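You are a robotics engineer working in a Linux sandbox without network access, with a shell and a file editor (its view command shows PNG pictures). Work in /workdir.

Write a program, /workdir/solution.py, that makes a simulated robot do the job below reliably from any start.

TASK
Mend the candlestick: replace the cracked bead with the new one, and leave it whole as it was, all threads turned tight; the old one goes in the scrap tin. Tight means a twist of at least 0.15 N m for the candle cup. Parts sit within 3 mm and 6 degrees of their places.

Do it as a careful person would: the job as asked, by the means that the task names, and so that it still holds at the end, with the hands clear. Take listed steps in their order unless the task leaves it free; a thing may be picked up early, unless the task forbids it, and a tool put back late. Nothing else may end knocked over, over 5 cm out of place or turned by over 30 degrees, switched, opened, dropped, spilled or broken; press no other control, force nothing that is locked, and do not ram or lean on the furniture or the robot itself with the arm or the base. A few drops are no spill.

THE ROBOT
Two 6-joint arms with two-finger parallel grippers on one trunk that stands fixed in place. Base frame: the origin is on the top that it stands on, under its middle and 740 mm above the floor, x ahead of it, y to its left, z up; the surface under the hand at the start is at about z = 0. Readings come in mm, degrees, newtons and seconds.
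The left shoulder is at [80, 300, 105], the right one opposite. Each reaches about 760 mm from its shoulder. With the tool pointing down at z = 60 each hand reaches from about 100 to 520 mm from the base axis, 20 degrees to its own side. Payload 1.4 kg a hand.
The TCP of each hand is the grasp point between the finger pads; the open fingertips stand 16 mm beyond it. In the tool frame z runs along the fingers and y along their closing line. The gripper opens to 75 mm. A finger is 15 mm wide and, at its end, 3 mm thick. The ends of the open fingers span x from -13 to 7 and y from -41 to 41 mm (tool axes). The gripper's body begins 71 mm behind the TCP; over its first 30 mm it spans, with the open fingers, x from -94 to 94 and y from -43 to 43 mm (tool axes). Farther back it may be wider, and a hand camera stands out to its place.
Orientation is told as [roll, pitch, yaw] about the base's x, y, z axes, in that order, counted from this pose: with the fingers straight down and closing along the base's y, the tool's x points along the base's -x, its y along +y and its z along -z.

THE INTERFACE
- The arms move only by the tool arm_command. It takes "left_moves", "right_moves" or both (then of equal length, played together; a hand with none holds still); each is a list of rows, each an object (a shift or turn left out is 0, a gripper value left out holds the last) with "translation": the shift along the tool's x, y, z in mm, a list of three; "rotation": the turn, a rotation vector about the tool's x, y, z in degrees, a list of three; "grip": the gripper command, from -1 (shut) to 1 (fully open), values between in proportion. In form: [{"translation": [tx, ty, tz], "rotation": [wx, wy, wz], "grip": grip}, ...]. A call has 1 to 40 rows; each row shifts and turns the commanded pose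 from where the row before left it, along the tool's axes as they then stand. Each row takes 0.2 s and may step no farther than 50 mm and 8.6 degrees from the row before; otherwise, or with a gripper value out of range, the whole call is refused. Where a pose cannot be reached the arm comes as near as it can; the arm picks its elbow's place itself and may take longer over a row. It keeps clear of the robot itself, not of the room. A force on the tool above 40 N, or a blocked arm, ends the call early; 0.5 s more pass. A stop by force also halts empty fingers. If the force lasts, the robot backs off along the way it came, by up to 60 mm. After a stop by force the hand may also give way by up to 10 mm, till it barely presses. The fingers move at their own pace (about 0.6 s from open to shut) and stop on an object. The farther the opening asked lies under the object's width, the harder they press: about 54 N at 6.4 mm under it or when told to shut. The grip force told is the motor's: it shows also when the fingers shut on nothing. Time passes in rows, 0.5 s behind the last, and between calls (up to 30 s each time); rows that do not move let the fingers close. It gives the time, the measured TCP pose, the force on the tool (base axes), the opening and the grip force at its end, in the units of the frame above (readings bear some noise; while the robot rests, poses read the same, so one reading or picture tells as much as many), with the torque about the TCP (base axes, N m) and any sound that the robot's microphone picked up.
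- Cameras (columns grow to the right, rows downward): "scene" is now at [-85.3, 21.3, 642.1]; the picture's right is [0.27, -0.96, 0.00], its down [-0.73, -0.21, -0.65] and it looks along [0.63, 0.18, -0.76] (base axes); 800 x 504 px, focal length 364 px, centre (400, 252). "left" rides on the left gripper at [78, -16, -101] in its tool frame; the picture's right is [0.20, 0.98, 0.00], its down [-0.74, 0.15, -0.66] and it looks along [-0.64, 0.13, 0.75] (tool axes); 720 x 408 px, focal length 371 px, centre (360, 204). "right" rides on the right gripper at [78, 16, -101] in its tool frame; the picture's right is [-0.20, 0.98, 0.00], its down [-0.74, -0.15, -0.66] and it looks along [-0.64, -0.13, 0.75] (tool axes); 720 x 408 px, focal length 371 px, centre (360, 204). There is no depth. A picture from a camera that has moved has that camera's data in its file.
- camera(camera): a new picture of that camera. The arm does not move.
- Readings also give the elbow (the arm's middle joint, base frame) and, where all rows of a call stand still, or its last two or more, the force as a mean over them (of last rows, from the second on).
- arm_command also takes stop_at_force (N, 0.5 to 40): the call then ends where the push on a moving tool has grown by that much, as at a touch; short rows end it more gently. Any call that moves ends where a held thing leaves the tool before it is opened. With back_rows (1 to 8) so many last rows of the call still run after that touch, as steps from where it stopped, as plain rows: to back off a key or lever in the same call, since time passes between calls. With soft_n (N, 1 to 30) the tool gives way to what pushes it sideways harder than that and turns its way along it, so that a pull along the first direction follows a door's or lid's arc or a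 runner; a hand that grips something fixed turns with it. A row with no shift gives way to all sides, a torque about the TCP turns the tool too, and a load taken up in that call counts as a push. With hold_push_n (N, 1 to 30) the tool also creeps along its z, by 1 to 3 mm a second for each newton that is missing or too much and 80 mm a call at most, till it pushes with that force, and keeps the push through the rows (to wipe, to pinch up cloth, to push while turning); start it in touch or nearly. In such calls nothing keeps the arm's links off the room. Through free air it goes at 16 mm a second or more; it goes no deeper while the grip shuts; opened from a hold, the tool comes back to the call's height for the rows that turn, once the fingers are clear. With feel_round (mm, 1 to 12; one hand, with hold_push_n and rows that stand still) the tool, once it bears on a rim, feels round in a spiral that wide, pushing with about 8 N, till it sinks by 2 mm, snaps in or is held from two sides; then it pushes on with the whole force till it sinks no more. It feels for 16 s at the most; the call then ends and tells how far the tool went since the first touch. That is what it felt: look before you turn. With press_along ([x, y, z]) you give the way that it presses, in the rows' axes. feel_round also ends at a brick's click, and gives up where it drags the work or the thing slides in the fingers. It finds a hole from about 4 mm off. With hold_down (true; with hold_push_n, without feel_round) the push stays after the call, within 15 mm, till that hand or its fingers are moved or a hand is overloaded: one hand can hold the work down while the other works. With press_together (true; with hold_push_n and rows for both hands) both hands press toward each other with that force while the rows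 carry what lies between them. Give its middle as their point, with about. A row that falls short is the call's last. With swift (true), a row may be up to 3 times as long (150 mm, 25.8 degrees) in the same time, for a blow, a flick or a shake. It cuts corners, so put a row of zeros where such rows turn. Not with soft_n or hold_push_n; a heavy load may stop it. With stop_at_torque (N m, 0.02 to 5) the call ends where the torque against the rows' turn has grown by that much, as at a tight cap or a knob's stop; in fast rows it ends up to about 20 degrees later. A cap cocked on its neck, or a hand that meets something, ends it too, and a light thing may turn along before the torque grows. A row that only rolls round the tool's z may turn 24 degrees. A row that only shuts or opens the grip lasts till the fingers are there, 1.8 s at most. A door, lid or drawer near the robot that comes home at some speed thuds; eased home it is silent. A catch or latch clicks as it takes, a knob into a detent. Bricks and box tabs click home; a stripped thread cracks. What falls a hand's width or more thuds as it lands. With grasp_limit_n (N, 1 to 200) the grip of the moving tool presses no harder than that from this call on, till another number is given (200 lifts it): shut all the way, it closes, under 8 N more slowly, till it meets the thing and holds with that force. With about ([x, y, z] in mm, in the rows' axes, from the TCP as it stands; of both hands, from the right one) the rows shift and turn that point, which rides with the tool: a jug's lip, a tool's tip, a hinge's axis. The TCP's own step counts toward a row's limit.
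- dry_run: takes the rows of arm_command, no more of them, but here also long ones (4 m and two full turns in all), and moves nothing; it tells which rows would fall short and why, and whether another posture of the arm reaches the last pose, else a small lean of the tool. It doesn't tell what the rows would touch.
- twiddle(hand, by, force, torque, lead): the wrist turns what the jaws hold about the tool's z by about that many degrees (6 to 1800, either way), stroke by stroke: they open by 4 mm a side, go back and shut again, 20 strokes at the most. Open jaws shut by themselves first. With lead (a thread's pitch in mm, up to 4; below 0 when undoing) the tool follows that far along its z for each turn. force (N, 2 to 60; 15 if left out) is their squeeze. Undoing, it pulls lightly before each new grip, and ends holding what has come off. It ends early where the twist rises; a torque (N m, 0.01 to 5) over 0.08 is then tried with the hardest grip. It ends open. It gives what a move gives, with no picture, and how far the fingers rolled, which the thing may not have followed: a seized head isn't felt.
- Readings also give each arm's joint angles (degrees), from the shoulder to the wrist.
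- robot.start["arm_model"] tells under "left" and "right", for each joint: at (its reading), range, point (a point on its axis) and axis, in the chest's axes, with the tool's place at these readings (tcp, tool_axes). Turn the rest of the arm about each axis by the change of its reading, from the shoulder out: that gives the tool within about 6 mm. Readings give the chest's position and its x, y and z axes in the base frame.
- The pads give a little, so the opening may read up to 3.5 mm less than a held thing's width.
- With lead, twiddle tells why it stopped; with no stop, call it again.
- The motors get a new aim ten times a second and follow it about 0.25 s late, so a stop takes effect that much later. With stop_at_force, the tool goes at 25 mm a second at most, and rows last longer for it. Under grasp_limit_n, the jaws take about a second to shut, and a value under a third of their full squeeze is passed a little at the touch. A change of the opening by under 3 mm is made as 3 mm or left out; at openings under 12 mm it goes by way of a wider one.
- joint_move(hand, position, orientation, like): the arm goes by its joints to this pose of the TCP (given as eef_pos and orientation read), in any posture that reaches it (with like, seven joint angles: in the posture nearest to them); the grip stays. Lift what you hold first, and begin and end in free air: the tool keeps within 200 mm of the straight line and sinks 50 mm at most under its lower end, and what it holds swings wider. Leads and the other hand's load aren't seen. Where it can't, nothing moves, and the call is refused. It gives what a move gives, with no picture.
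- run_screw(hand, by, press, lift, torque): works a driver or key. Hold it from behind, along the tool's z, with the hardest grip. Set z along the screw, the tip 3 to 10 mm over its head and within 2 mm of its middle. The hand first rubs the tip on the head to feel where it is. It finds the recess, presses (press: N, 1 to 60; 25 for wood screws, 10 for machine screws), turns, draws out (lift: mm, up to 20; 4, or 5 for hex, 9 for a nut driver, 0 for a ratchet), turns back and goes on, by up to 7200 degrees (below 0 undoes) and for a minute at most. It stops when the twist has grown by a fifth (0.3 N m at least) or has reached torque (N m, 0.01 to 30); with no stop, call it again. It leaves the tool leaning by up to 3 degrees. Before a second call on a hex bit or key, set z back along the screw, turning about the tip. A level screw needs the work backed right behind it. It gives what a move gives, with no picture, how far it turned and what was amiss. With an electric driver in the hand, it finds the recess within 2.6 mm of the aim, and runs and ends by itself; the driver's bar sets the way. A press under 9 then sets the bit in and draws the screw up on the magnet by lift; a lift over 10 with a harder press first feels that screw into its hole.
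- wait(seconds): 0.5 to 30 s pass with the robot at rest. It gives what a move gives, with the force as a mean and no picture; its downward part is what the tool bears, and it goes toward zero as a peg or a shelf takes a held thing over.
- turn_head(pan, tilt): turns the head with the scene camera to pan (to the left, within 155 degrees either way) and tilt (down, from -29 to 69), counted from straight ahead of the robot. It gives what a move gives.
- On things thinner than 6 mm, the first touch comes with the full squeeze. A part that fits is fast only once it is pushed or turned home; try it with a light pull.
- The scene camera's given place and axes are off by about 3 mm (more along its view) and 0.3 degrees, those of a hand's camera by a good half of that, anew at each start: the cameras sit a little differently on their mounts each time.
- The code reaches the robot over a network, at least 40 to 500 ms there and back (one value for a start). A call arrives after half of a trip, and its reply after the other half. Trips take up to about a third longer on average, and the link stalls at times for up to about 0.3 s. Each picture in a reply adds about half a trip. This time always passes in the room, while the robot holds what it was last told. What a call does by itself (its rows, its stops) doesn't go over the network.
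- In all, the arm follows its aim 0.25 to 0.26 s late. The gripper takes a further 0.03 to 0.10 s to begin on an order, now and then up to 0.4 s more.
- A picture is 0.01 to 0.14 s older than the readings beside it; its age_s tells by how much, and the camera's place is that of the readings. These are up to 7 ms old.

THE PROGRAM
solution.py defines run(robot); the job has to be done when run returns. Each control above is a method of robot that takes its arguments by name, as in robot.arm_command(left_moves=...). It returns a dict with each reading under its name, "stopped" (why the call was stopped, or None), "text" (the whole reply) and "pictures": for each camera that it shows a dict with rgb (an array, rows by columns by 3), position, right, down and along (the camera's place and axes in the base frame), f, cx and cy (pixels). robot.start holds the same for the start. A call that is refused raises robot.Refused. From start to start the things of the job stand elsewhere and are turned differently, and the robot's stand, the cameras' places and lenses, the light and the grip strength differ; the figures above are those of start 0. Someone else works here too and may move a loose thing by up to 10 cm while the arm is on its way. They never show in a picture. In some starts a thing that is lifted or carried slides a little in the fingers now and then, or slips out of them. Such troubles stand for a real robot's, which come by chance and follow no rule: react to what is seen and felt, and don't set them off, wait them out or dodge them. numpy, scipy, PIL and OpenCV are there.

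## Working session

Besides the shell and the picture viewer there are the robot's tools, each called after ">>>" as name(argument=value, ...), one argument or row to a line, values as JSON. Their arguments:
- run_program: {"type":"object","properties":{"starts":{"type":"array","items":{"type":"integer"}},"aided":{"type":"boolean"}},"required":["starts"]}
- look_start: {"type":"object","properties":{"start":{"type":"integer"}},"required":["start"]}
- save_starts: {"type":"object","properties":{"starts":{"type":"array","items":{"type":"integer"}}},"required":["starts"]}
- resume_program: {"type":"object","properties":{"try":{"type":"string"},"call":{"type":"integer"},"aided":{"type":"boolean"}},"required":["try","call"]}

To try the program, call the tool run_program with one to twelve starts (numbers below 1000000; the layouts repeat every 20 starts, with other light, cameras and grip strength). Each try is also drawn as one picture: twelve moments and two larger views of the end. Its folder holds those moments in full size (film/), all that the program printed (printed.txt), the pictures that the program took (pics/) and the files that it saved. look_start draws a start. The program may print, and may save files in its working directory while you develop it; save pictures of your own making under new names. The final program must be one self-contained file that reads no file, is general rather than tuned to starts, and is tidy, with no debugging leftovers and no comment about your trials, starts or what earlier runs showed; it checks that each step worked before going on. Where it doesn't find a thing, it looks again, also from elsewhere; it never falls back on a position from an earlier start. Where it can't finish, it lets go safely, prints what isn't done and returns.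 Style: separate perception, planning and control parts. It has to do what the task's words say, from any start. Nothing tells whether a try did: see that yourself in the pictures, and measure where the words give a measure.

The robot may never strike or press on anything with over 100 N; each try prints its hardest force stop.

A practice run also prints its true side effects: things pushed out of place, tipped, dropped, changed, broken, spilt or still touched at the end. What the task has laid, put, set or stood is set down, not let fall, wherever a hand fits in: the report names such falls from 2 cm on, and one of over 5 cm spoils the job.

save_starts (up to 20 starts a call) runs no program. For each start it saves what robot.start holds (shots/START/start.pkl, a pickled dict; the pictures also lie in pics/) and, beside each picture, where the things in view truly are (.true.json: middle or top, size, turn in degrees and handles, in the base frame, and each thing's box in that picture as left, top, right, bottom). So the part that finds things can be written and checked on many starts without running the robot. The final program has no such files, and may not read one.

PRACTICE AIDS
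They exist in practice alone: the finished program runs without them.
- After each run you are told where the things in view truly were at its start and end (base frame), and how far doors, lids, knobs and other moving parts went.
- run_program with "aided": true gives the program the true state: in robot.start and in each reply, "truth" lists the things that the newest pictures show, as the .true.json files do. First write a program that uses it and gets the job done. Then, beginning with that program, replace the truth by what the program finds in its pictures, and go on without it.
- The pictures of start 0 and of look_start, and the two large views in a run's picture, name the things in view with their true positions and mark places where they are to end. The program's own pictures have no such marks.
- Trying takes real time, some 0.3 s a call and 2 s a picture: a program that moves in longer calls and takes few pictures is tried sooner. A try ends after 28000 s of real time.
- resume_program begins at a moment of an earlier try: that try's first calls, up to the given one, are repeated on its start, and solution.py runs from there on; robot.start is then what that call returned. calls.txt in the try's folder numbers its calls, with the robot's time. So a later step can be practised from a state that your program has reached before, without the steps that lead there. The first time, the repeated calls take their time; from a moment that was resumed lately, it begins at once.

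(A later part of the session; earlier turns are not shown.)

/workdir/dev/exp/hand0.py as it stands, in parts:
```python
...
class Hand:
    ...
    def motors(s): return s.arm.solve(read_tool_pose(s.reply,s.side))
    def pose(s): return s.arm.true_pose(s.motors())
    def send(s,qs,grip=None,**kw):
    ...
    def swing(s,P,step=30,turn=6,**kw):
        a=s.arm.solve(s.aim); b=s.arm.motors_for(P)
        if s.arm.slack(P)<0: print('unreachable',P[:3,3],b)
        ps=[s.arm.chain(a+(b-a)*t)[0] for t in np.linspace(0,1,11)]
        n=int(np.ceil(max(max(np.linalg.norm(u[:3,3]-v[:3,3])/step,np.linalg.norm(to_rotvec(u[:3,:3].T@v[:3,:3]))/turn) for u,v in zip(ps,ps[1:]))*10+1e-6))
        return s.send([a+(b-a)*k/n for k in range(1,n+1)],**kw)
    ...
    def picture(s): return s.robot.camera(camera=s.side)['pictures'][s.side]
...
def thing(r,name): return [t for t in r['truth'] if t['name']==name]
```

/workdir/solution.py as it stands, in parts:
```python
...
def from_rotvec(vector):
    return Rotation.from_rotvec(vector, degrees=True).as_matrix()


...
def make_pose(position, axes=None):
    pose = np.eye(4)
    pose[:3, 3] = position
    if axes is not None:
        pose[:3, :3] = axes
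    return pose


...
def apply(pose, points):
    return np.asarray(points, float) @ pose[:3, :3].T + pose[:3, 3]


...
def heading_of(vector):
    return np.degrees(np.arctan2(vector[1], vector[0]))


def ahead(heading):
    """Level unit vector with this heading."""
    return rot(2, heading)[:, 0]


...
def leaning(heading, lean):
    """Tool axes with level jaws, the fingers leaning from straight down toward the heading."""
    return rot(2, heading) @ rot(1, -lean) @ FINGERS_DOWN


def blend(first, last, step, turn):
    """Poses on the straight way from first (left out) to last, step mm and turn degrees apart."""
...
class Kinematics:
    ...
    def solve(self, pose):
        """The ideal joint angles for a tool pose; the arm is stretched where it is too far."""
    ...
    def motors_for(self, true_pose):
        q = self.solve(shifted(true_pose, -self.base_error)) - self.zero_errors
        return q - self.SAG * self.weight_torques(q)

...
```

View /tmp/a.png

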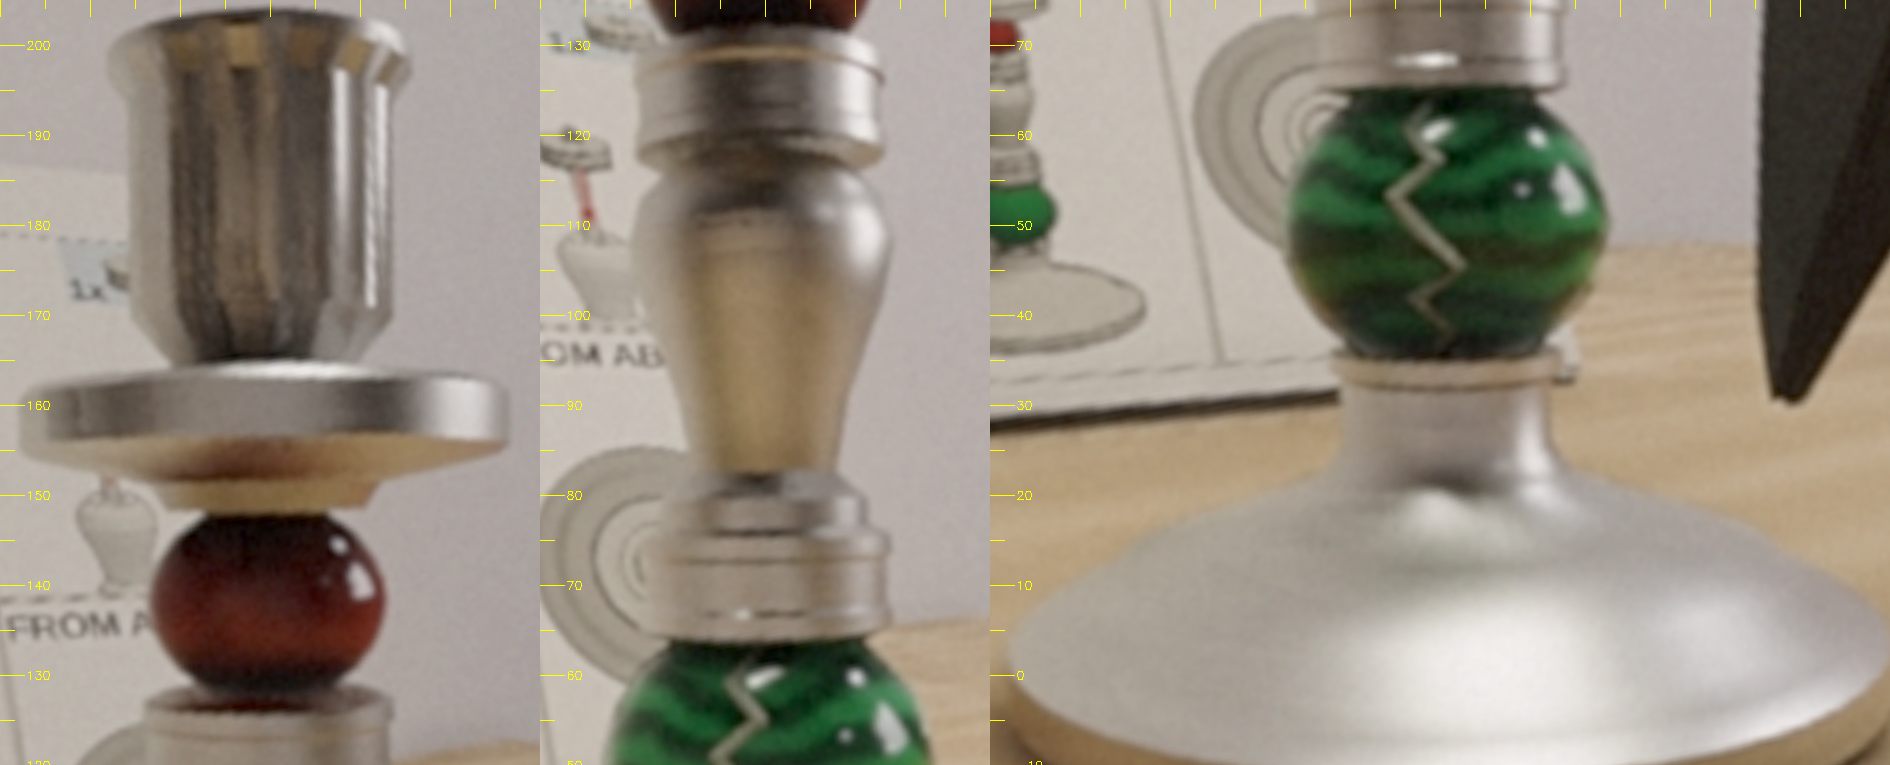

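View /tmp/b.png

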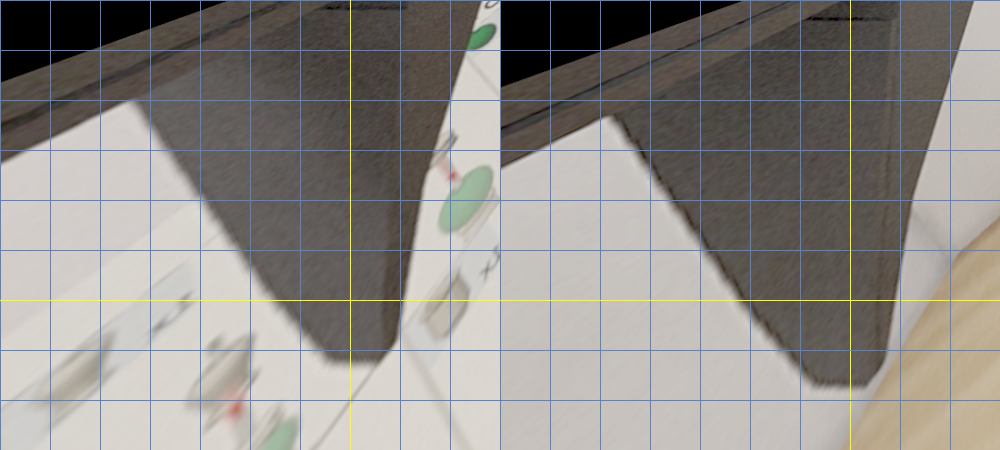

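```bash
cd /workdir/dev; cat > exp/common.py <<'EOF'
def setup(robot,errors):
    H={s:Hand(robot,s) for s in('left','right')}
    for s,h in H.items():
        e=np.array(errors[s]); a=h.arm; a.zero_errors,a.base_error=e[:6],e[6:9]; a.mount=a.told_mount@make_pose(e[9:12],from_rotvec(e[12:]))
    return H
CAL17={'left':[-0.05,0.22,0.08,0.77,0.81,-1.29,-7.47+8.9,-6.15+1.65,-4.11+6.9,1.52,-0.86,0.1,0.03,0.17,0.08],'right':[0.37,0.73,-0.15,0.7,0.78,-1.69,-6.99+8.9,-1.7+1.65,-3.05+6.9,-1.25,0.78,2.,-0.03,0.09,0.15]}
FR=np.array([.22,.33,.45,.42,.3,.3])
G=np.array([0,0,7.])
def grasp(p,hd,lean): 
    R=leaning(hd,lean); return make_pose(np.array(p)-R@G,R)
def track(h,path,grip=None,**kw):
    qs=[h.arm.motors_for(p) for p in path]; prev=h.motors(); out=[]
    for q in qs:
        h.lag=np.clip(h.lag+3*(q-prev),-FR,FR); out.append(q+h.lag); prev=q
    return h.send(out,grip,**kw)
def line(h,P,step=10,turn=4,**kw): return track(h,blend(h.pose(),P,step,turn),**kw)
def settle(h,P,tol=.5,n=6,verbose=False):
    q=h.arm.motors_for(P); es=[]
    for k in range(n):
        e=q-h.motors(); d=np.linalg.norm(h.pose()[:3,3]-P[:3,3]); es.append(round(d,1))
        if d<tol: break
        lag=h.arm.solve(h.aim)-h.motors()
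        new=np.where(abs(e)<.04,lag,np.sign(e)*np.maximum(lag*np.sign(e),.7*FR))
        h.lag=np.clip(new,-FR,FR); h.send([q+new])
    if verbose: print('settle',es)
def grip(h,w,**kw):
    return h.send([h.arm.solve(h.aim)],grip=float(np.clip(w/37.5-1,-1,1)),**kw)
def tr(robot,*names,cam='left'):
    r=robot.camera(camera=cam); o=[]
    for n in names:
        for t in thing(r,n): o.append(f"{n.split()[-1]} {t['centre']} y{t['yaw']} t{t['tilt']}")
    return ' | '.join(o)
def st(h):
    r=h.reply;s=h.side
    return f"t{r['time']} G{apply(h.pose(),G).round(1)} w{r[s+'_grip_width']} f{r[s+'_finger_force']} F{r[s+'_wrist_force']} T{r[s+'_wrist_torque'][2]} {r.get('sound') or ''}"
def home(H):
    for s,h in H.items():
        h.line(make_pose(h.pose()[:3,3]+[-60,0,50],leaning(0,18)),25,6)
        h.swing(make_pose([290,330*h.arm.sign,270],leaning(0,42)))
EOF
cat > exp/e4.py <<'EOF'
def run(robot):
    H=setup(robot,CAL17); L,R=H['left'],H['right']; home(H)
    c=np.array([280,71,0.]); b=heading_of(c-L.arm.base)
    R.swing(grasp(c+[0,0,200]-ahead(60)*90,60,40))
    L.swing(grasp(c+[0,0,240]-ahead(b)*50,b-30,50))
    g=c+[0,0,178]
    line(L,grasp(g-ahead(b-30)*40,b-30,50)); line(L,grasp(g,b-30,50),5); settle(L,grasp(g,b-30,50),verbose=True)
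    for k in range(5):
        settle(L,grasp(g,b-30,50),verbose=True)
        r=grip(L,0,grasp_limit_n=30); print('grip',st(L),tr(robot,'candle cup','candlestick foot',cam='right'))
        if k==0: print(r['text']); L.picture()
        for a in(-20,0,30):
            a0=heading_of(L.pose()[:3,2])-b
            track(L,[grasp(g,b+x,50) for x in np.linspace(a0,a,int(abs(a-a0)/4)+2)[1:]]); print(' turn',a,st(L),tr(robot,'candle cup','candlestick foot',cam='right'))
        grip(L,46); print(' open',st(L),tr(robot,'candle cup','candlestick foot',cam='right'))
        track(L,[grasp(g,b+x,50) for x in np.linspace(30,-30,12)[1:]])
EOF
cat > x.sh <<'EOF'
#!/bin/bash
cd /workdir/dev; cat src/10*.py src/20*.py exp/hand0.py exp/common.py "$@" > ../solution.py
EOF
chmod +x x.sh; ./x.sh exp/e4.py
```

```text
(no output)
```

>>> run_program(
  starts=[17],
  aided=true,
)

```text
start 17: the program ran to its end; ended at 113 s after 84 calls; force stops 0; side effects: none; picture: runs/007_start17/film.png
truly, at the start (base frame, mm): candlestick foot middle [280.0, 71.0, 85.0], turned -61.0 degrees; new bead middle [303.0, 229.0, 22.0], turned -80.0 degrees; silver collar middle [280.0, 71.0, 70.0], turned -61.0 degrees; silver baluster middle [280.0, 71.0, 96.0], turned -61.0 degrees; silver collar middle [280.0, 71.0, 122.0], turned -61.0 degrees; drip pan middle [280.0, 71.0, 155.0], turned -61.0 degrees; candle cup middle [280.0, 71.0, 180.0], turned -61.0 degrees; cracked bead middle [280.0, 71.0, 50.0], turned -61.0 degrees; stick tin top [322.0, -234.0, 4.0], turned -65.0 degrees; scrap tin middle [322.0, -234.0, 14.0], turned -65.0 degrees; black bead pad middle [303.0, 229.0, 4.0], turned -80.0 degrees; candlestick leaflet middle [566.0, 67.0, 133.0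], turned -108.0 degrees
truly, at the end (base frame, mm): candlestick foot middle [280.0, 70.0, 85.0], turned -56.0 degrees; new bead middle [303.0, 229.0, 22.0], turned -80.0 degrees; silver collar middle [280.0, 70.0, 70.0], turned -56.0 degrees; silver baluster middle [280.0, 70.0, 96.0], turned -56.0 degrees; silver collar middle [280.0, 70.0, 122.0], turned -56.0 degrees; jasper bead middle [280.0, 70.0, 138.0], turned -55.0 degrees; drip pan middle [280.0, 70.0, 155.0], turned -55.0 degrees; candle cup middle [280.0, 70.0, 181.0], turned -123.0 degrees; cracked bead middle [280.0, 70.0, 50.0], turned -56.0 degrees; stick tin top [322.0, -234.0, 4.0], turned -65.0 degrees; black bead pad middle [303.0, 229.0, 4.0], turned -80.0 degrees; candlestick leaflet middle [566.0, 67.0, 133.0], turned -108.0 degrees; scrap tin middle [322.0, -234.0, 14.0], turned -65.0 degrees
ttle [np.float64(1.0), np.float64(0.9), np.float64(1.2), np.float64(1.1), np.float64(2.2), np.float64(0.5)]
grip t60.2 G[280.5  71.2 180.5] w31.7 f26.6 F[0.2, 0.5, 0.2] T0.0  cup [280.0, 71.0, 180.0] y58.0 t0 | foot [280.0, 71.0, 85.0] y-58.0 t0
 turn -20 t62.2 G[279.6  70.  180.3] w31.9 f26.3 F[0.3, 0.8, 2.6] T-0.04  cup [280.0, 71.0, 180.0] y68.0 t0 | foot [280.0, 71.0, 85.0] y-58.0 t0
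 turn 0 t64.5 G[279.7  70.3 180.1] w31.7 f26.6 F[-0.8, 0.8, 1.0] T-0.03  cup [280.0, 71.0, 180.0] y88.0 t0 | foot [280.0, 71.0, 85.0] y-58.0 t0
 turn 30 t67.5 G[280.5  70.2 180.2] w31.7 f26.4 F[-0.6, 0.9, 0.2] T-0.02  cup [280.0, 71.0, 180.0] y117.0 t0 | foot [280.0, 71.0, 85.0] y-57.0 t0
 open t69.2 G[280.1  69.5 178.1] w45.8 f0.1 F[-0.3, 1.7, -0.7] T-0.03  cup [280.0, 71.0, 180.0] y117.0 t0 | foot [280.0, 71.0, 85.0] y-57.0 t0
settle [np.float64(1.4), np.float64(1.4), np.float64(0.6), np.float64(1.1), np.float64(1.4), np.float64(2.6)]
grip t80.7 G[280.   69.6 177.8] w31.7 f25.9 F[-0.5, 1.4, 0.6] T-0.06  cup [280.0, 71.0, 180.0] y117.0 t0 | foot [280.0, 71.0, 85.0] y-57.0 t0
 turn -20 t82.6 G[280.   70.  177.9] w31.7 f26.5 F[1.7, -1.3, 1.8] T-0.08  cup [280.0, 71.0, 180.0] y127.0 t0 | foot [280.0, 71.0, 85.0] y-57.0 t0
 turn 0 t85.1 G[280.1  70.1 178.1] w31.7 f25.9 F[1.9, -1.7, 1.4] T-0.05  cup [280.0, 71.0, 180.0] y147.0 t0 | foot [280.0, 71.0, 85.0] y-57.0 t0
 turn 30 t88.1 G[279.7  69.6 178. ] w31.7 f25.9 F[-0.6, 2.7, -0.3] T-0.06  cup [280.0, 71.0, 180.0] y177.0 t0 | foot [280.0, 71.0, 85.0] y-57.0 t0
 open t89.8 G[280.1  69.9 178. ] w45.8 f0.2 F[-0.3, -0.2, -0.3] T-0.04  cup [280.0, 71.0, 180.0] y177.0 t0 | foot [280.0, 71.0, 85.0] y-57.0 t0
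settle [np.float64(1.0), np.float64(1.3), np.float64(0.5), np.float64(1.2), np.float64(0.8), np.float64(0.5)]
grip t100.3 G[280.3  70.6 178.9] w31.7 f28.7 F[3.0, -1.5, 0.7] T-0.04  cup [280.0, 71.0, 180.0] y177.0 t0 | foot [280.0, 71.0, 85.0] y-57.0 t0
 turn -20 t102.2 G[279.7  70.4 178.4] w31.7 f28.6 F[1.9, -0.2, 1.4] T-0.06  cup [280.0, 71.0, 181.0] y-173.0 t0 | foot [280.0, 71.0, 85.0] y-57.0 t0
 turn 0 t104.9 G[280.1  70.4 178.4] w31.9 f28.7 F[0.2, -0.1, 0.7] T-0.01  cup [280.0, 71.0, 181.0] y-153.0 t0 | foot [280.0, 71.0, 85.0] y-56.0 t0
 turn 30 t107.8 G[279.9  70.6 178.8] w31.9 f28.5 F[-0.4, 1.9, 0.4] T-0.04  cup [280.0, 71.0, 181.0] y-123.0 t0 | foot [280.0, 71.0, 85.0] y-56.0 t0
 open t109.6 G[279.2  70.5 178.4] w45.8 f0.0 F[0.3, 1.1, -1.3] T-0.04  cup [280.0, 70.0, 181.0] y-123.0 t0 | foot [280.0, 70.0, 85.0] y-56.0 t0
```

```bash
cd /workdir/dev; grep -v "^right\|^left_\|^chest" ../runs/007_start17/printed.txt | head -14 | cut -c1-220; cat > exp/e5.py <<'EOF'
def run(robot):
    H=setup(robot,CAL17); L,R=H['left'],H['right']; home(H)
    c=np.array([280,71,0.]); b=heading_of(c-L.arm.base)
    R.swing(grasp(c+[0,0,200]-ahead(60)*90,60,40))
    L.swing(grasp(c+[0,0,240]-ahead(b)*50,b-45,50))
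    g=c+[0,0,178]
    line(L,grasp(g-ahead(b-45)*40,b-45,50)); line(L,grasp(g,b-45,50),5)
    for k in range(40):
        r=robot.camera(camera='right'); t=thing(r,'candle cup')[0]; g=np.array(t['centre'])-[0,0,2]
        line(L,grasp(g,b-45,50))
        r=grip(L,0,grasp_limit_n=30)
        track(L,[grasp(g,b+x,50) for x in np.linspace(-45,45,16)[1:]]); 
        s1=tr(robot,'candle cup',cam='right')
        line(L,grasp(g+[0,0,2.5],b+45,50),1)
        r=robot.camera(camera='right'); t=thing(r,'candle cup')[0]; f=thing(r,'candlestick foot')[0]
        print(k,st(L)[:60],s1,'lift',t['centre'],f['centre'],f['yaw'],f['tilt'])
        if t['centre'][2]>188: break
        line(L,grasp(g,b+45,50),1)
        grip(L,46)
        track(L,[grasp(g,b+x,50) for x in np.linspace(45,-45,14)[1:]])
EOF
./x.sh exp/e5.py
```

```text
settle [np.float64(2.8), np.float64(2.0), np.float64(0.3)]
settle [np.float64(0.3)]
grip t23.7 G[280.4  71.5 178.3] w31.9 f26.0 F[0.8, -1.1, 1.0] T-0.02  cup [280.0, 72.0, 180.0] y-61.0 t0 | foot [280.0, 72.0, 85.0] y-61.0 t0
time: 23.7
left joints allow a turn about the tool's z of: [90.0, -160.0]
head pan, tilt: [4.3, 58.5]
 turn -20 t26.1 G[280.   70.1 178.2] w31.9 f25.8 F[1.3, -1.1, 1.3] T-0.03  cup [280.0, 71.0, 180.0] y-52.0 t0 | foot [280.0, 71.0, 85.0] y-59.0 t0
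 turn 0 t28.7 G[279.9  70.2 178.5] w31.9 f26.1 F[1.0, -1.4, 1.0] T-0.01  cup [280.0, 71.0, 180.0] y-32.0 t0 | foot [280.0, 71.0, 85.0] y-59.0 t0
 turn 30 t31.6 G[279.2  70.6 178.5] w31.9 f25.9 F[0.0, 0.9, 0.5] T-0.05  cup [280.0, 71.0, 180.0] y-2.0 t0 | foot [280.0, 71.0, 85.0] y-58.0 t0
 open t33.3 G[279.8  70.6 177.2] w45.8 f0.1 F[1.1, 1.5, -1.6] T-0.04  cup [280.0, 71.0, 180.0] y-2.0 t0 | foot [280.0, 71.0, 85.0] y-58.0 t0
settle [np.float64(0.7), np.float64(0.2)]
grip t39.6 G[280.3  71.1 177.8] w31.7 f25.3 F[0.2, 0.1, 0.3] T0.02  cup [280.0, 71.0, 180.0] y-2.0 t0 | foot [280.0, 71.0, 85.0] y-58.0 t0
 turn -20 t41.5 G[279.6  70.4 178.1] w31.7 f25.9 F[0.8, 0.7, 1.0] T-0.08  cup [280.0, 71.0, 180.0] y7.0 t0 | foot [280.0, 71.0, 85.0] y-58.0 t0
 turn 0 t44.0 G[279.9  70.8 178. ] w31.7 f25.5 F[0.1, -1.5, 1.9] T0.01  cup [280.0, 71.0, 180.0] y28.0 t0 | foot [280.0, 71.0, 85.0] y-58.0 t0
```

>>> run_program(
  starts=[17],
  aided=true,
)

```text
start 17: the program ran to its end; ended at 642 s after 408 calls; force stops 0; side effects: none; picture: runs/008_start17/film.png
truly, at the start (base frame, mm): candlestick foot middle [280.0, 71.0, 85.0], turned -61.0 degrees; new bead middle [303.0, 229.0, 22.0], turned -80.0 degrees; silver collar middle [280.0, 71.0, 70.0], turned -61.0 degrees; silver baluster middle [280.0, 71.0, 96.0], turned -61.0 degrees; silver collar middle [280.0, 71.0, 122.0], turned -61.0 degrees; drip pan middle [280.0, 71.0, 155.0], turned -61.0 degrees; candle cup middle [280.0, 71.0, 180.0], turned -61.0 degrees; cracked bead middle [280.0, 71.0, 50.0], turned -61.0 degrees; stick tin top [322.0, -234.0, 4.0], turned -65.0 degrees; scrap tin middle [322.0, -234.0, 14.0], turned -65.0 degrees; black bead pad middle [303.0, 229.0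, 4.0], turned -80.0 degrees; candlestick leaflet middle [566.0, 67.0, 133.0], turned -108.0 degrees
truly, at the end (base frame, mm): candlestick foot middle [286.0, 65.0, 85.0], turned -42.0 degrees; new bead middle [303.0, 229.0, 22.0], turned -80.0 degrees; silver collar middle [286.0, 65.0, 70.0], turned -42.0 degrees; silver baluster middle [286.0, 65.0, 96.0], turned -42.0 degrees; silver collar middle [286.0, 65.0, 122.0], turned -42.0 degrees; jasper bead middle [286.0, 65.0, 138.0], turned -42.0 degrees; drip pan middle [286.0, 65.0, 155.0], turned -42.0 degrees; candle cup middle [286.0, 65.0, 184.0], turned 15.0 degrees; cracked bead middle [286.0, 65.0, 50.0], turned -42.0 degrees; stick tin top [322.0, -234.0, 4.0], turned -65.0 degrees; black bead pad middle [303.0, 229.0, 4.0], turned -80.0 degrees; candlestick leaflet middle [566.0, 67.0, 133.0], turned -108.0 degrees; scrap tin middle [322.0, -234.0, 14.0], turned -65.0 degrees
e arm would meet the other arm; short by 1.0 mm and 6.0 degrees)
right_eef_pos: [230.4, -11.0, 208.2]
right_orientation: [2.1, -41.9, 57.3]
right_wrist_force: [-1.0, -3.4, 0.6]
right_wrist_torque: [0.4, 0.0, 0.13]
right_grip_width: 74.9
right_finger_force: 0.0
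right_joint angles: [58.8, -12.8, 0.0, 104.2, 46.7, 88.9, 1.1]
right_elbow: [40.1, -332.9, 361.9]
left joints allow a turn about the tool's z of: [0.0, -70.0]
chest position: [-0.1, -0.0, 105.0]
chest axes: [[1.0, 0.0, 0.0], [0.0, 1.0, 0.0], [0.0, 0.0, 1.0]]
head pan, tilt: [4.3, 58.5]
OFF [-1.75 -3.82  4.4  -6.26 -4.95 -9.14] time: 636.1
left_eef_pos: [279.2, 64.7, 189.3]
left_orientation: [-3.9, -50.2, -4.4]
left_wrist_force: [0.2, 2.0, 0.2]
left_wrist_torque: [-0.41, -0.07, -0.27]
left_grip_width: 32.2
left_finger_force: 26.9
left_joint angles: [60.8, -14.7, 0.0, 112.1, 45.6, 126.9, 41.8]
left_elbow: [37.0, 341.1, 360.0]
right_eef_pos: [230.4, -11.1, 208.2]
right_orientation: [2.1, -41.9, 57.3]
right_wrist_force: [0.0, -2.6, 0.0]
right_wrist_torque: [0.38, 0.0, 0.13]
right_grip_width: 74.9
right_finger_force: 0.1
right_joint angles: [58.8, -12.8, 0.0, 104.2, 46.7, 88.9, 1.1]
right_elbow: [40.1, -332.9, 361.9]
left joints allow a turn about the tool's z of: [0.0, -70.0]
chest position: [-0.1, -0.0, 105.0]
chest axes: [[1.0, 0.0, 0.0], [0.0, 1.0, 0.0], [0.0, 0.0, 1.0]]
head pan, tilt: [4.3, 58.5]
39 t636.1 G[285.5  65.1 182.1] w32.2 f26.9 F[0.2, 2.0, 0.2] T-0 cup [286.0, 66.0, 184.0] y15.0 t1 lift [286.0, 66.0, 184.0] [286.0, 65.0, 85.0] -42.0 0
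OFF [-1.75 -3.76  3.78 -5.7  -4.95 -9.14] time: 637.6
left_eef_pos: [279.2, 64.7, 189.3]
left_orientation: [-3.9, -50.2, -4.4]
left_wrist_force: [-0.7, 2.5, -0.2]
left_wrist_torque: [-0.42, -0.07, -0.29]
left_grip_width: 32.2
left_finger_force: 26.9
left_joint angles: [60.8, -14.7, 0.0, 112.1, 45.6, 126.9, 41.8]
left_elbow: [37.0, 341.1, 360.0]
left hand out of reach, approached as far as the arm can: row 1 (row 1: the arm would meet the other arm; short by 1.0 mm and 4.0 degrees)
right_eef_pos: [230.4, -11.1, 208.2]
right_orientation: [2.1, -41.9, 57.3]
right_wrist_force: [-1.0, -3.1, 0.5]
right_wrist_torque: [0.41, -0.05, 0.13]
right_grip_width: 74.9
right_finger_force: 0.0
right_joint angles: [58.8, -12.8, 0.0, 104.2, 46.7, 88.9, 1.1]
right_elbow: [40.1, -332.9, 361.9]
left joints allow a turn about the tool's z of: [0.0, -70.0]
chest position: [-0.1, -0.0, 105.0]
chest axes: [[1.0, 0.0, 0.0], [0.0, 1.0, 0.0], [0.0, 0.0, 1.0]]
head pan, tilt: [4.3, 58.5]
```

```bash
cd /workdir; cat runs/008_start17/printed.txt | cut -c1-220 | head -120
```

```text
OFF [-1.01 -2.8   3.13 -4.67 -3.13 -7.05] time: 28.0
left_eef_pos: [273.2, 69.9, 184.0]
left_orientation: [-3.4, -50.5, -3.1]
left_wrist_force: [0.9, 1.2, -0.3]
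left_wrist_torque: [0.1, 0.0, -0.07]
left_grip_width: 32.5
left_finger_force: 27.4
left_joint angles: [62.1, -15.6, 0.0, 113.8, 46.5, 129.0, 44.4]
left_elbow: [36.1, 344.9, 359.0]
left hand out of reach, approached as far as the arm can: row 15 (row 15: the arm would meet the other arm; short by 1.0 mm and 5.0 degrees)
right_eef_pos: [230.1, -10.5, 209.4]
right_orientation: [2.5, -42.3, 57.3]
right_wrist_force: [-0.2, -0.6, 0.3]
right_wrist_torque: [-0.02, 0.0, 0.01]
right_grip_width: 75.0
right_finger_force: 0.2
right_joint angles: [58.7, -13.1, 0.0, 104.3, 46.4, 88.5, 1.0]
right_elbow: [38.8, -334.1, 362.0]
left joints allow a turn about the tool's z of: [0.0, -70.0]
chest position: [-0.1, -0.0, 105.0]
chest axes: [[1.0, 0.0, 0.0], [0.0, 1.0, 0.0], [0.0, 0.0, 1.0]]
head pan, tilt: [4.3, 58.5]
0 t30.1 G[278.5  73.5 178. ] w32.5 f27.3 F[0.5, 2.3, -1.7] T-0 cup [281.0, 72.0, 180.0] y24.0 t0 lift [280.0, 74.0, 181.0] [281.0, 73.0, 86.0] -55.0 1
OFF [-0.88  1.32 -1.94  3.13 -1.43 -2.53] time: 38.5
left_eef_pos: [279.8, 80.0, 188.2]
left_orientation: [-1.0, -51.5, -91.4]
left_wrist_force: [-0.1, 0.2, -0.5]
left_wrist_torque: [-0.01, 0.03, 0.0]
left_grip_width: 45.5
left_finger_force: 0.0
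left_joint angles: [27.5, -11.2, 0.0, 108.7, 54.6, 44.8, -52.5]
left_elbow: [32.0, 314.0, 364.0]
right_eef_pos: [230.6, -11.5, 209.4]
right_orientation: [2.3, -42.2, 57.1]
right_wrist_force: [0.1, -0.3, 0.3]
right_wrist_torque: [-0.08, -0.01, 0.0]
right_grip_width: 75.0
right_finger_force: 0.1
right_joint angles: [58.6, -13.1, 0.0, 104.4, 46.5, 88.8, 1.1]
right_elbow: [38.8, -334.1, 362.0]
left joints allow a turn about the tool's z of: [60.0, -180.0]
chest position: [-0.1, -0.0, 105.0]
chest axes: [[1.0, 0.0, 0.0], [0.0, 1.0, 0.0], [0.0, 0.0, 1.0]]
head pan, tilt: [4.3, 58.5]
OFF [-1.27 -3.78  3.85 -6.57 -3.96 -9.22] time: 44.0
left_eef_pos: [276.4, 69.2, 187.1]
left_orientation: [-4.2, -51.3, -4.1]
left_wrist_force: [-0.3, 0.9, 0.4]
left_wrist_torque: [0.17, -0.04, -0.01]
left_grip_width: 32.4
left_finger_force: 25.9
left_joint angles: [61.3, -16.5, 0.0, 114.5, 44.2, 127.9, 41.8]
left_elbow: [32.8, 348.2, 358.0]
left hand out of reach, approached as far as the arm can: row 15 (row 15: the arm would meet the other arm; short by 0.0 mm and 6.0 degrees)
right_eef_pos: [230.5, -11.4, 209.2]
right_orientation: [2.3, -42.2, 57.1]
right_wrist_force: [-0.7, -0.3, 1.0]
right_wrist_torque: [-0.01, 0.02, 0.03]
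right_grip_width: 75.0
right_finger_force: 0.0
right_joint angles: [58.6, -13.1, 0.0, 104.4, 46.5, 88.8, 1.1]
right_elbow: [38.8, -334.1, 362.0]
left joints allow a turn about the tool's z of: [0.0, -70.0]
chest position: [-0.1, -0.0, 105.0]
chest axes: [[1.0, 0.0, 0.0], [0.0, 1.0, 0.0], [0.0, 0.0, 1.0]]
head pan, tilt: [4.3, 58.5]
OFF [-1.26 -3.81  4.44 -7.13 -3.95 -9.21] time: 45.5
left_eef_pos: [276.4, 69.1, 187.1]
left_orientation: [-4.2, -51.3, -4.1]
left_wrist_force: [-0.1, 0.9, -0.2]
left_wrist_torque: [0.15, -0.08, -0.03]
left_grip_width: 32.4
left_finger_force: 26.1
left_joint angles: [61.3, -16.5, 0.0, 114.5, 44.3, 127.9, 41.8]
left_elbow: [34.0, 348.0, 357.9]
left hand out of reach, approached as far as the arm can: row 1 (row 1: the arm would meet the other arm; short by 1.0 mm and 4.0 degrees)
right_eef_pos: [230.5, -11.4, 209.2]
right_orientation: [2.3, -42.2, 57.1]
right_wrist_force: [0.2, -0.3, -0.4]
right_wrist_torque: [-0.02, 0.02, 0.01]
right_grip_width: 75.0
right_finger_force: 0.1
right_joint angles: [58.7, -13.1, 0.0, 104.4, 46.5, 88.8, 1.1]
right_elbow: [38.8, -334.1, 362.0]
left joints allow a turn about the tool's z of: [0.0, -70.0]
chest position: [-0.1, -0.0, 105.0]
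chest axes: [[1.0, 0.0, 0.0], [0.0, 1.0, 0.0], [0.0, 0.0, 1.0]]
head pan, tilt: [4.3, 58.5]
1 t45.5 G[282.8  69.5 180.1] w32.4 f26.1 F[-0.1, 0.9, -0.2] T- cup [285.0, 69.0, 181.0] y112.0 t0 lift [285.0, 69.0, 181.0] [285.0, 69.0, 85.0] -50.0 0
OFF [-1.24 -3.77  3.83 -6.55 -3.94 -9.19] time: 47.5
left_eef_pos: [276.3, 69.1, 187.1]
left_orientation: [-4.2, -51.3, -4.1]
left_wrist_force: [-0.3, 0.4, 0.0]
left_wrist_torque: [0.17, 0.01, -0.01]
left_grip_width: 32.4
left_finger_force: 26.3
left_joint angles: [61.3, -16.5, 0.0, 114.5, 44.3, 127.9, 41.8]
left_elbow: [34.0, 348.0, 357.9]
right_eef_pos: [230.5, -11.2, 209.0]
right_orientation: [2.3, -42.2, 57.1]
right_wrist_force: [0.0, -0.6, -0.7]
right_wrist_torque: [-0.02, 0.01, 0.01]
right_grip_width: 75.0
right_finger_force: 0.0
right_joint angles: [58.7, -13.1, 0.0, 104.4, 46.5, 88.8, 1.1]
right_elbow: [38.8, -334.1, 362.0]
left joints allow a turn about the tool's z of: [0.0, -70.0]
chest position: [-0.1, -0.0, 105.0]
chest axes: [[1.0, 0.0, 0.0], [0.0, 1.0, 0.0], [0.0, 0.0, 1.0]]
head pan, tilt: [4.3, 58.5]
OFF [ -2.2   -4.16   4.89  -7.13  -6.05 -10.47] time: 59.5
left_eef_pos: [278.6, 67.2, 181.7]
left_orientation: [-4.0, -50.0, -5.4]
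left_wrist_force: [-0.2, 0.5, 0.4]
left_wrist_torque: [-0.03, 0.02, 0.02]
left_grip_width: 31.7
left_finger_force: 28.2
left_joint angles: [60.2, -16.0, 0.0, 114.7, 43.4, 125.8, 40.4]
left_elbow: [34.1, 346.0, 359.1]
left hand out of reach, approached as far as the arm can: row 15 (row 15: the arm would meet the other arm; short by 1.0 mm and 6.0 degrees)
```

```bash
cd /workdir/dev; cat src/10_geometry.py; cat x.sh; cat lib.py
```

```text
import itertools
from dataclasses import dataclass

import cv2
import numpy as np
from scipy import ndimage, sparse
from scipy.spatial.transform import Rotation

# ======================================================================================
# Geometry: poses are 4 x 4 matrices, lengths are in mm and angles in degrees.
# ======================================================================================

UP = np.array([0.0, 0.0, 1.0])
FINGERS_DOWN = np.diag([-1.0, 1.0, -1.0])


def rot(axis, angle):
    """Rotation matrix about the x (0), y (1) or z (2) axis."""
    c, s = np.cos(np.radians(angle)), np.sin(np.radians(angle))
    i, j = (axis + 1) % 3, (axis + 2) % 3
    matrix = np.eye(3)
    matrix[i, i], matrix[i, j], matrix[j, i], matrix[j, j] = c, -s, s, c
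    return matrix


def from_rotvec(vector):
    return Rotation.from_rotvec(vector, degrees=True).as_matrix()


def to_rotvec(matrix):
    return Rotation.from_matrix(matrix).as_rotvec(degrees=True)


def make_pose(position, axes=None):
    pose = np.eye(4)
    pose[:3, 3] = position
    if axes is not None:
        pose[:3, :3] = axes
    return pose


def inverse(pose):
    return make_pose(-pose[:3, :3].T @ pose[:3, 3], pose[:3, :3].T)


def apply(pose, points):
    return np.asarray(points, float) @ pose[:3, :3].T + pose[:3, 3]


def shifted(pose, shift):
    return make_pose(pose[:3, 3] + shift, pose[:3, :3])


def unit(vector):
    return vector / np.linalg.norm(vector, axis=-1, keepdims=True)


def heading_of(vector):
    return np.degrees(np.arctan2(vector[1], vector[0]))


def ahead(heading):
    """Level unit vector with this heading."""
    return rot(2, heading)[:, 0]


def at_height(point, z):
    return np.array([point[0], point[1], z], float)


def leaning(heading, lean):
    """Tool axes with level jaws, the fingers leaning from straight down toward the heading."""
    return rot(2, heading) @ rot(1, -lean) @ FINGERS_DOWN


def blend(first, last, step, turn):
    """Poses on the straight way from first (left out) to last, step mm and turn degrees apart."""
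    shift = last[:3, 3] - first[:3, 3]
    vector = to_rotvec(last[:3, :3] @ first[:3, :3].T)
    count = int(np.ceil(max(np.linalg.norm(shift) / step, np.linalg.norm(vector) / turn, 1e-6)))
    return [make_pose(first[:3, 3] + shift * t, from_rotvec(vector * t) @ first[:3, :3])
            for t in np.arange(1, count + 1) / count]


def read_tool_pose(reply, side):
    turn = Rotation.from_euler("xyz", reply[side + "_orientation"], degrees=True).as_matrix()
    return make_pose(reply[side + "_eef_pos"], turn @ FINGERS_DOWN)


def read_camera_pose(picture):
    axes = np.array([picture["right"], picture["down"], picture["along"]]).T
    return make_pose(picture["position"], Rotation.from_matrix(axes).as_matrix())


class Kinematics:
    """One arm's chain, with the errors that lie between its motor readings and the true hand."""

    SHOULDER_OFFSET, UPPER_ARM, FOREARM, FOREARM_BEND, WRIST = 20.0, 264.06, 252.24, 13.75, 73.9
    TCP_FROM_WRIST = np.array([44.0, 0.0, 166.3])
    LINK_WEIGHTS = np.array([14.4, 9.6, 4.6, 11.3])            # N: upper arm, forearm, wrist, hand
    SAG = np.array([0.0, 0.045, 0.05, 0.15, 0.65, 0.0])        # degrees for each N m on a joint

    def __init__(self, side, start):
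        model = start["arm_model"][side]
        self.sign = 1.0 if side == "left" else -1.0
        self.base = at_height(model["point"][0], start["chest position"][2])
        self.limits = np.delete(np.array(model["range"], float), 2, axis=0)
        self.told_mount = inverse(read_tool_pose(start, side)) @ read_camera_pose(start["pictures"][side])
        self.mount = self.told_mount.copy()
        self.zero_errors = np.zeros(6)
        self.base_error = np.zeros(3)

    def chain(self, q):
        """The ideal tool pose at these joint angles, with each joint's axis and a point on it."""
        s = self.sign
        plane = rot(2, -s * q[0])
        shoulder = self.base + plane[:, 0] * self.SHOULDER_OFFSET
        elbow = shoulder + (plane @ rot(1, q[1]))[:, 2] * self.UPPER_ARM
        hinge = elbow + (plane @ rot(1, q[1] + q[2] - self.FOREARM_BEND))[:, 2] * self.FOREARM
        link = plane @ rot(1, q[1] + q[2] + q[3])
        wrist = hinge + link[:, 2] * self.WRIST
        tool = link @ rot(0, -s * (q[4] - 90)) @ rot(2, -s * q[5])
        axes = np.array([-s * UP, plane[:, 1], plane[:, 1], plane[:, 1], -s * link[:, 0], -s * tool[:, 2]])
        points = np.array([self.base, shoulder, elbow, hinge, wrist, wrist])
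        return make_pose(wrist + tool @ self.TCP_FROM_WRIST, tool), axes, points

    def solve(self, pose):
        """The ideal joint angles for a tool pose; the arm is stretched where it is too far."""
        x, y, z = pose[:3, 3] - pose[:3, :3] @ self.TCP_FROM_WRIST - self.base
        bearing = heading_of((x, y))
        tool = rot(2, -bearing) @ pose[:3, :3]
        swing = np.degrees(np.arcsin(np.clip(tool[1, 2], -1, 1)))
        pitch = (np.degrees(np.arctan2(tool[0, 2], tool[2, 2])) + 60) % 360 - 60
        out = np.hypot(x, y) - self.SHOULDER_OFFSET - self.WRIST * np.sin(np.radians(pitch))
        up = z - self.WRIST * np.cos(np.radians(pitch))
        a, b = self.UPPER_ARM, self.FOREARM
        bend = np.arccos(np.clip((out ** 2 + up ** 2 - a ** 2 - b ** 2) / (2 * a * b), -1, 1))
        shoulder = np.degrees(np.arctan2(out, up) - np.arctan2(b * np.sin(bend), a + b * np.cos(bend)))
        elbow = np.degrees(bend) + self.FOREARM_BEND
        roll = heading_of(((rot(1, pitch) @ rot(0, -swing)).T @ tool)[:, 0])
        s = self.sign
        return np.array([-s * bearing, shoulder, elbow, pitch - shoulder - elbow, 90 + s * swing, -s * roll])

    def weight_torques(self, q):
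        pose, axes, points = self.chain(q)
        centres = np.vstack([(points[1:4] + points[2:5]) / 2, points[4] + 60 * pose[:3, 2]])
        torques = np.zeros(6)
        for joint in range(1, 5):
            lever = self.LINK_WEIGHTS[joint - 1:] @ (centres[joint - 1:] - points[joint]) / 1000
            torques[joint] = axes[joint, 1] * lever[0] - axes[joint, 0] * lever[1]
        return torques

    def link_angles(self, motors):
        return motors + self.zero_errors + self.SAG * self.weight_torques(motors)

    def true_pose(self, motors):
        return shifted(self.chain(self.link_angles(motors))[0], self.base_error)

    def motors_for(self, true_pose):
        q = self.solve(shifted(true_pose, -self.base_error)) - self.zero_errors
        return q - self.SAG * self.weight_torques(q)

    def motors_at(self, picture):
        return self.solve(read_camera_pose(picture) @ inverse(self.told_mount))

    def slack(self, true_pose):
        """Degrees that the tightest joint has left at this pose; below 0 it is out of reach."""
        q = self.solve(shifted(true_pose, -self.base_error))
        stretch = q[2] - self.FOREARM_BEND - 15
        q -= self.zero_errors
        return min((q - self.limits[:, 0]).min(), (self.limits[:, 1] - q).min(), stretch)


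#!/bin/bash
cd /workdir/dev; cat src/10*.py src/20*.py exp/hand0.py exp/common.py "$@" > ../solution.py
import glob,os
_d=os.path.dirname(os.path.abspath(__file__))
exec(compile(''.join(open(f).read() for f in sorted(glob.glob(_d+'/src/*.py'))),'solution_src','exec'))
import pickle,time,sys
np.set_printoptions(suppress=True,linewidth=200,precision=2)
```

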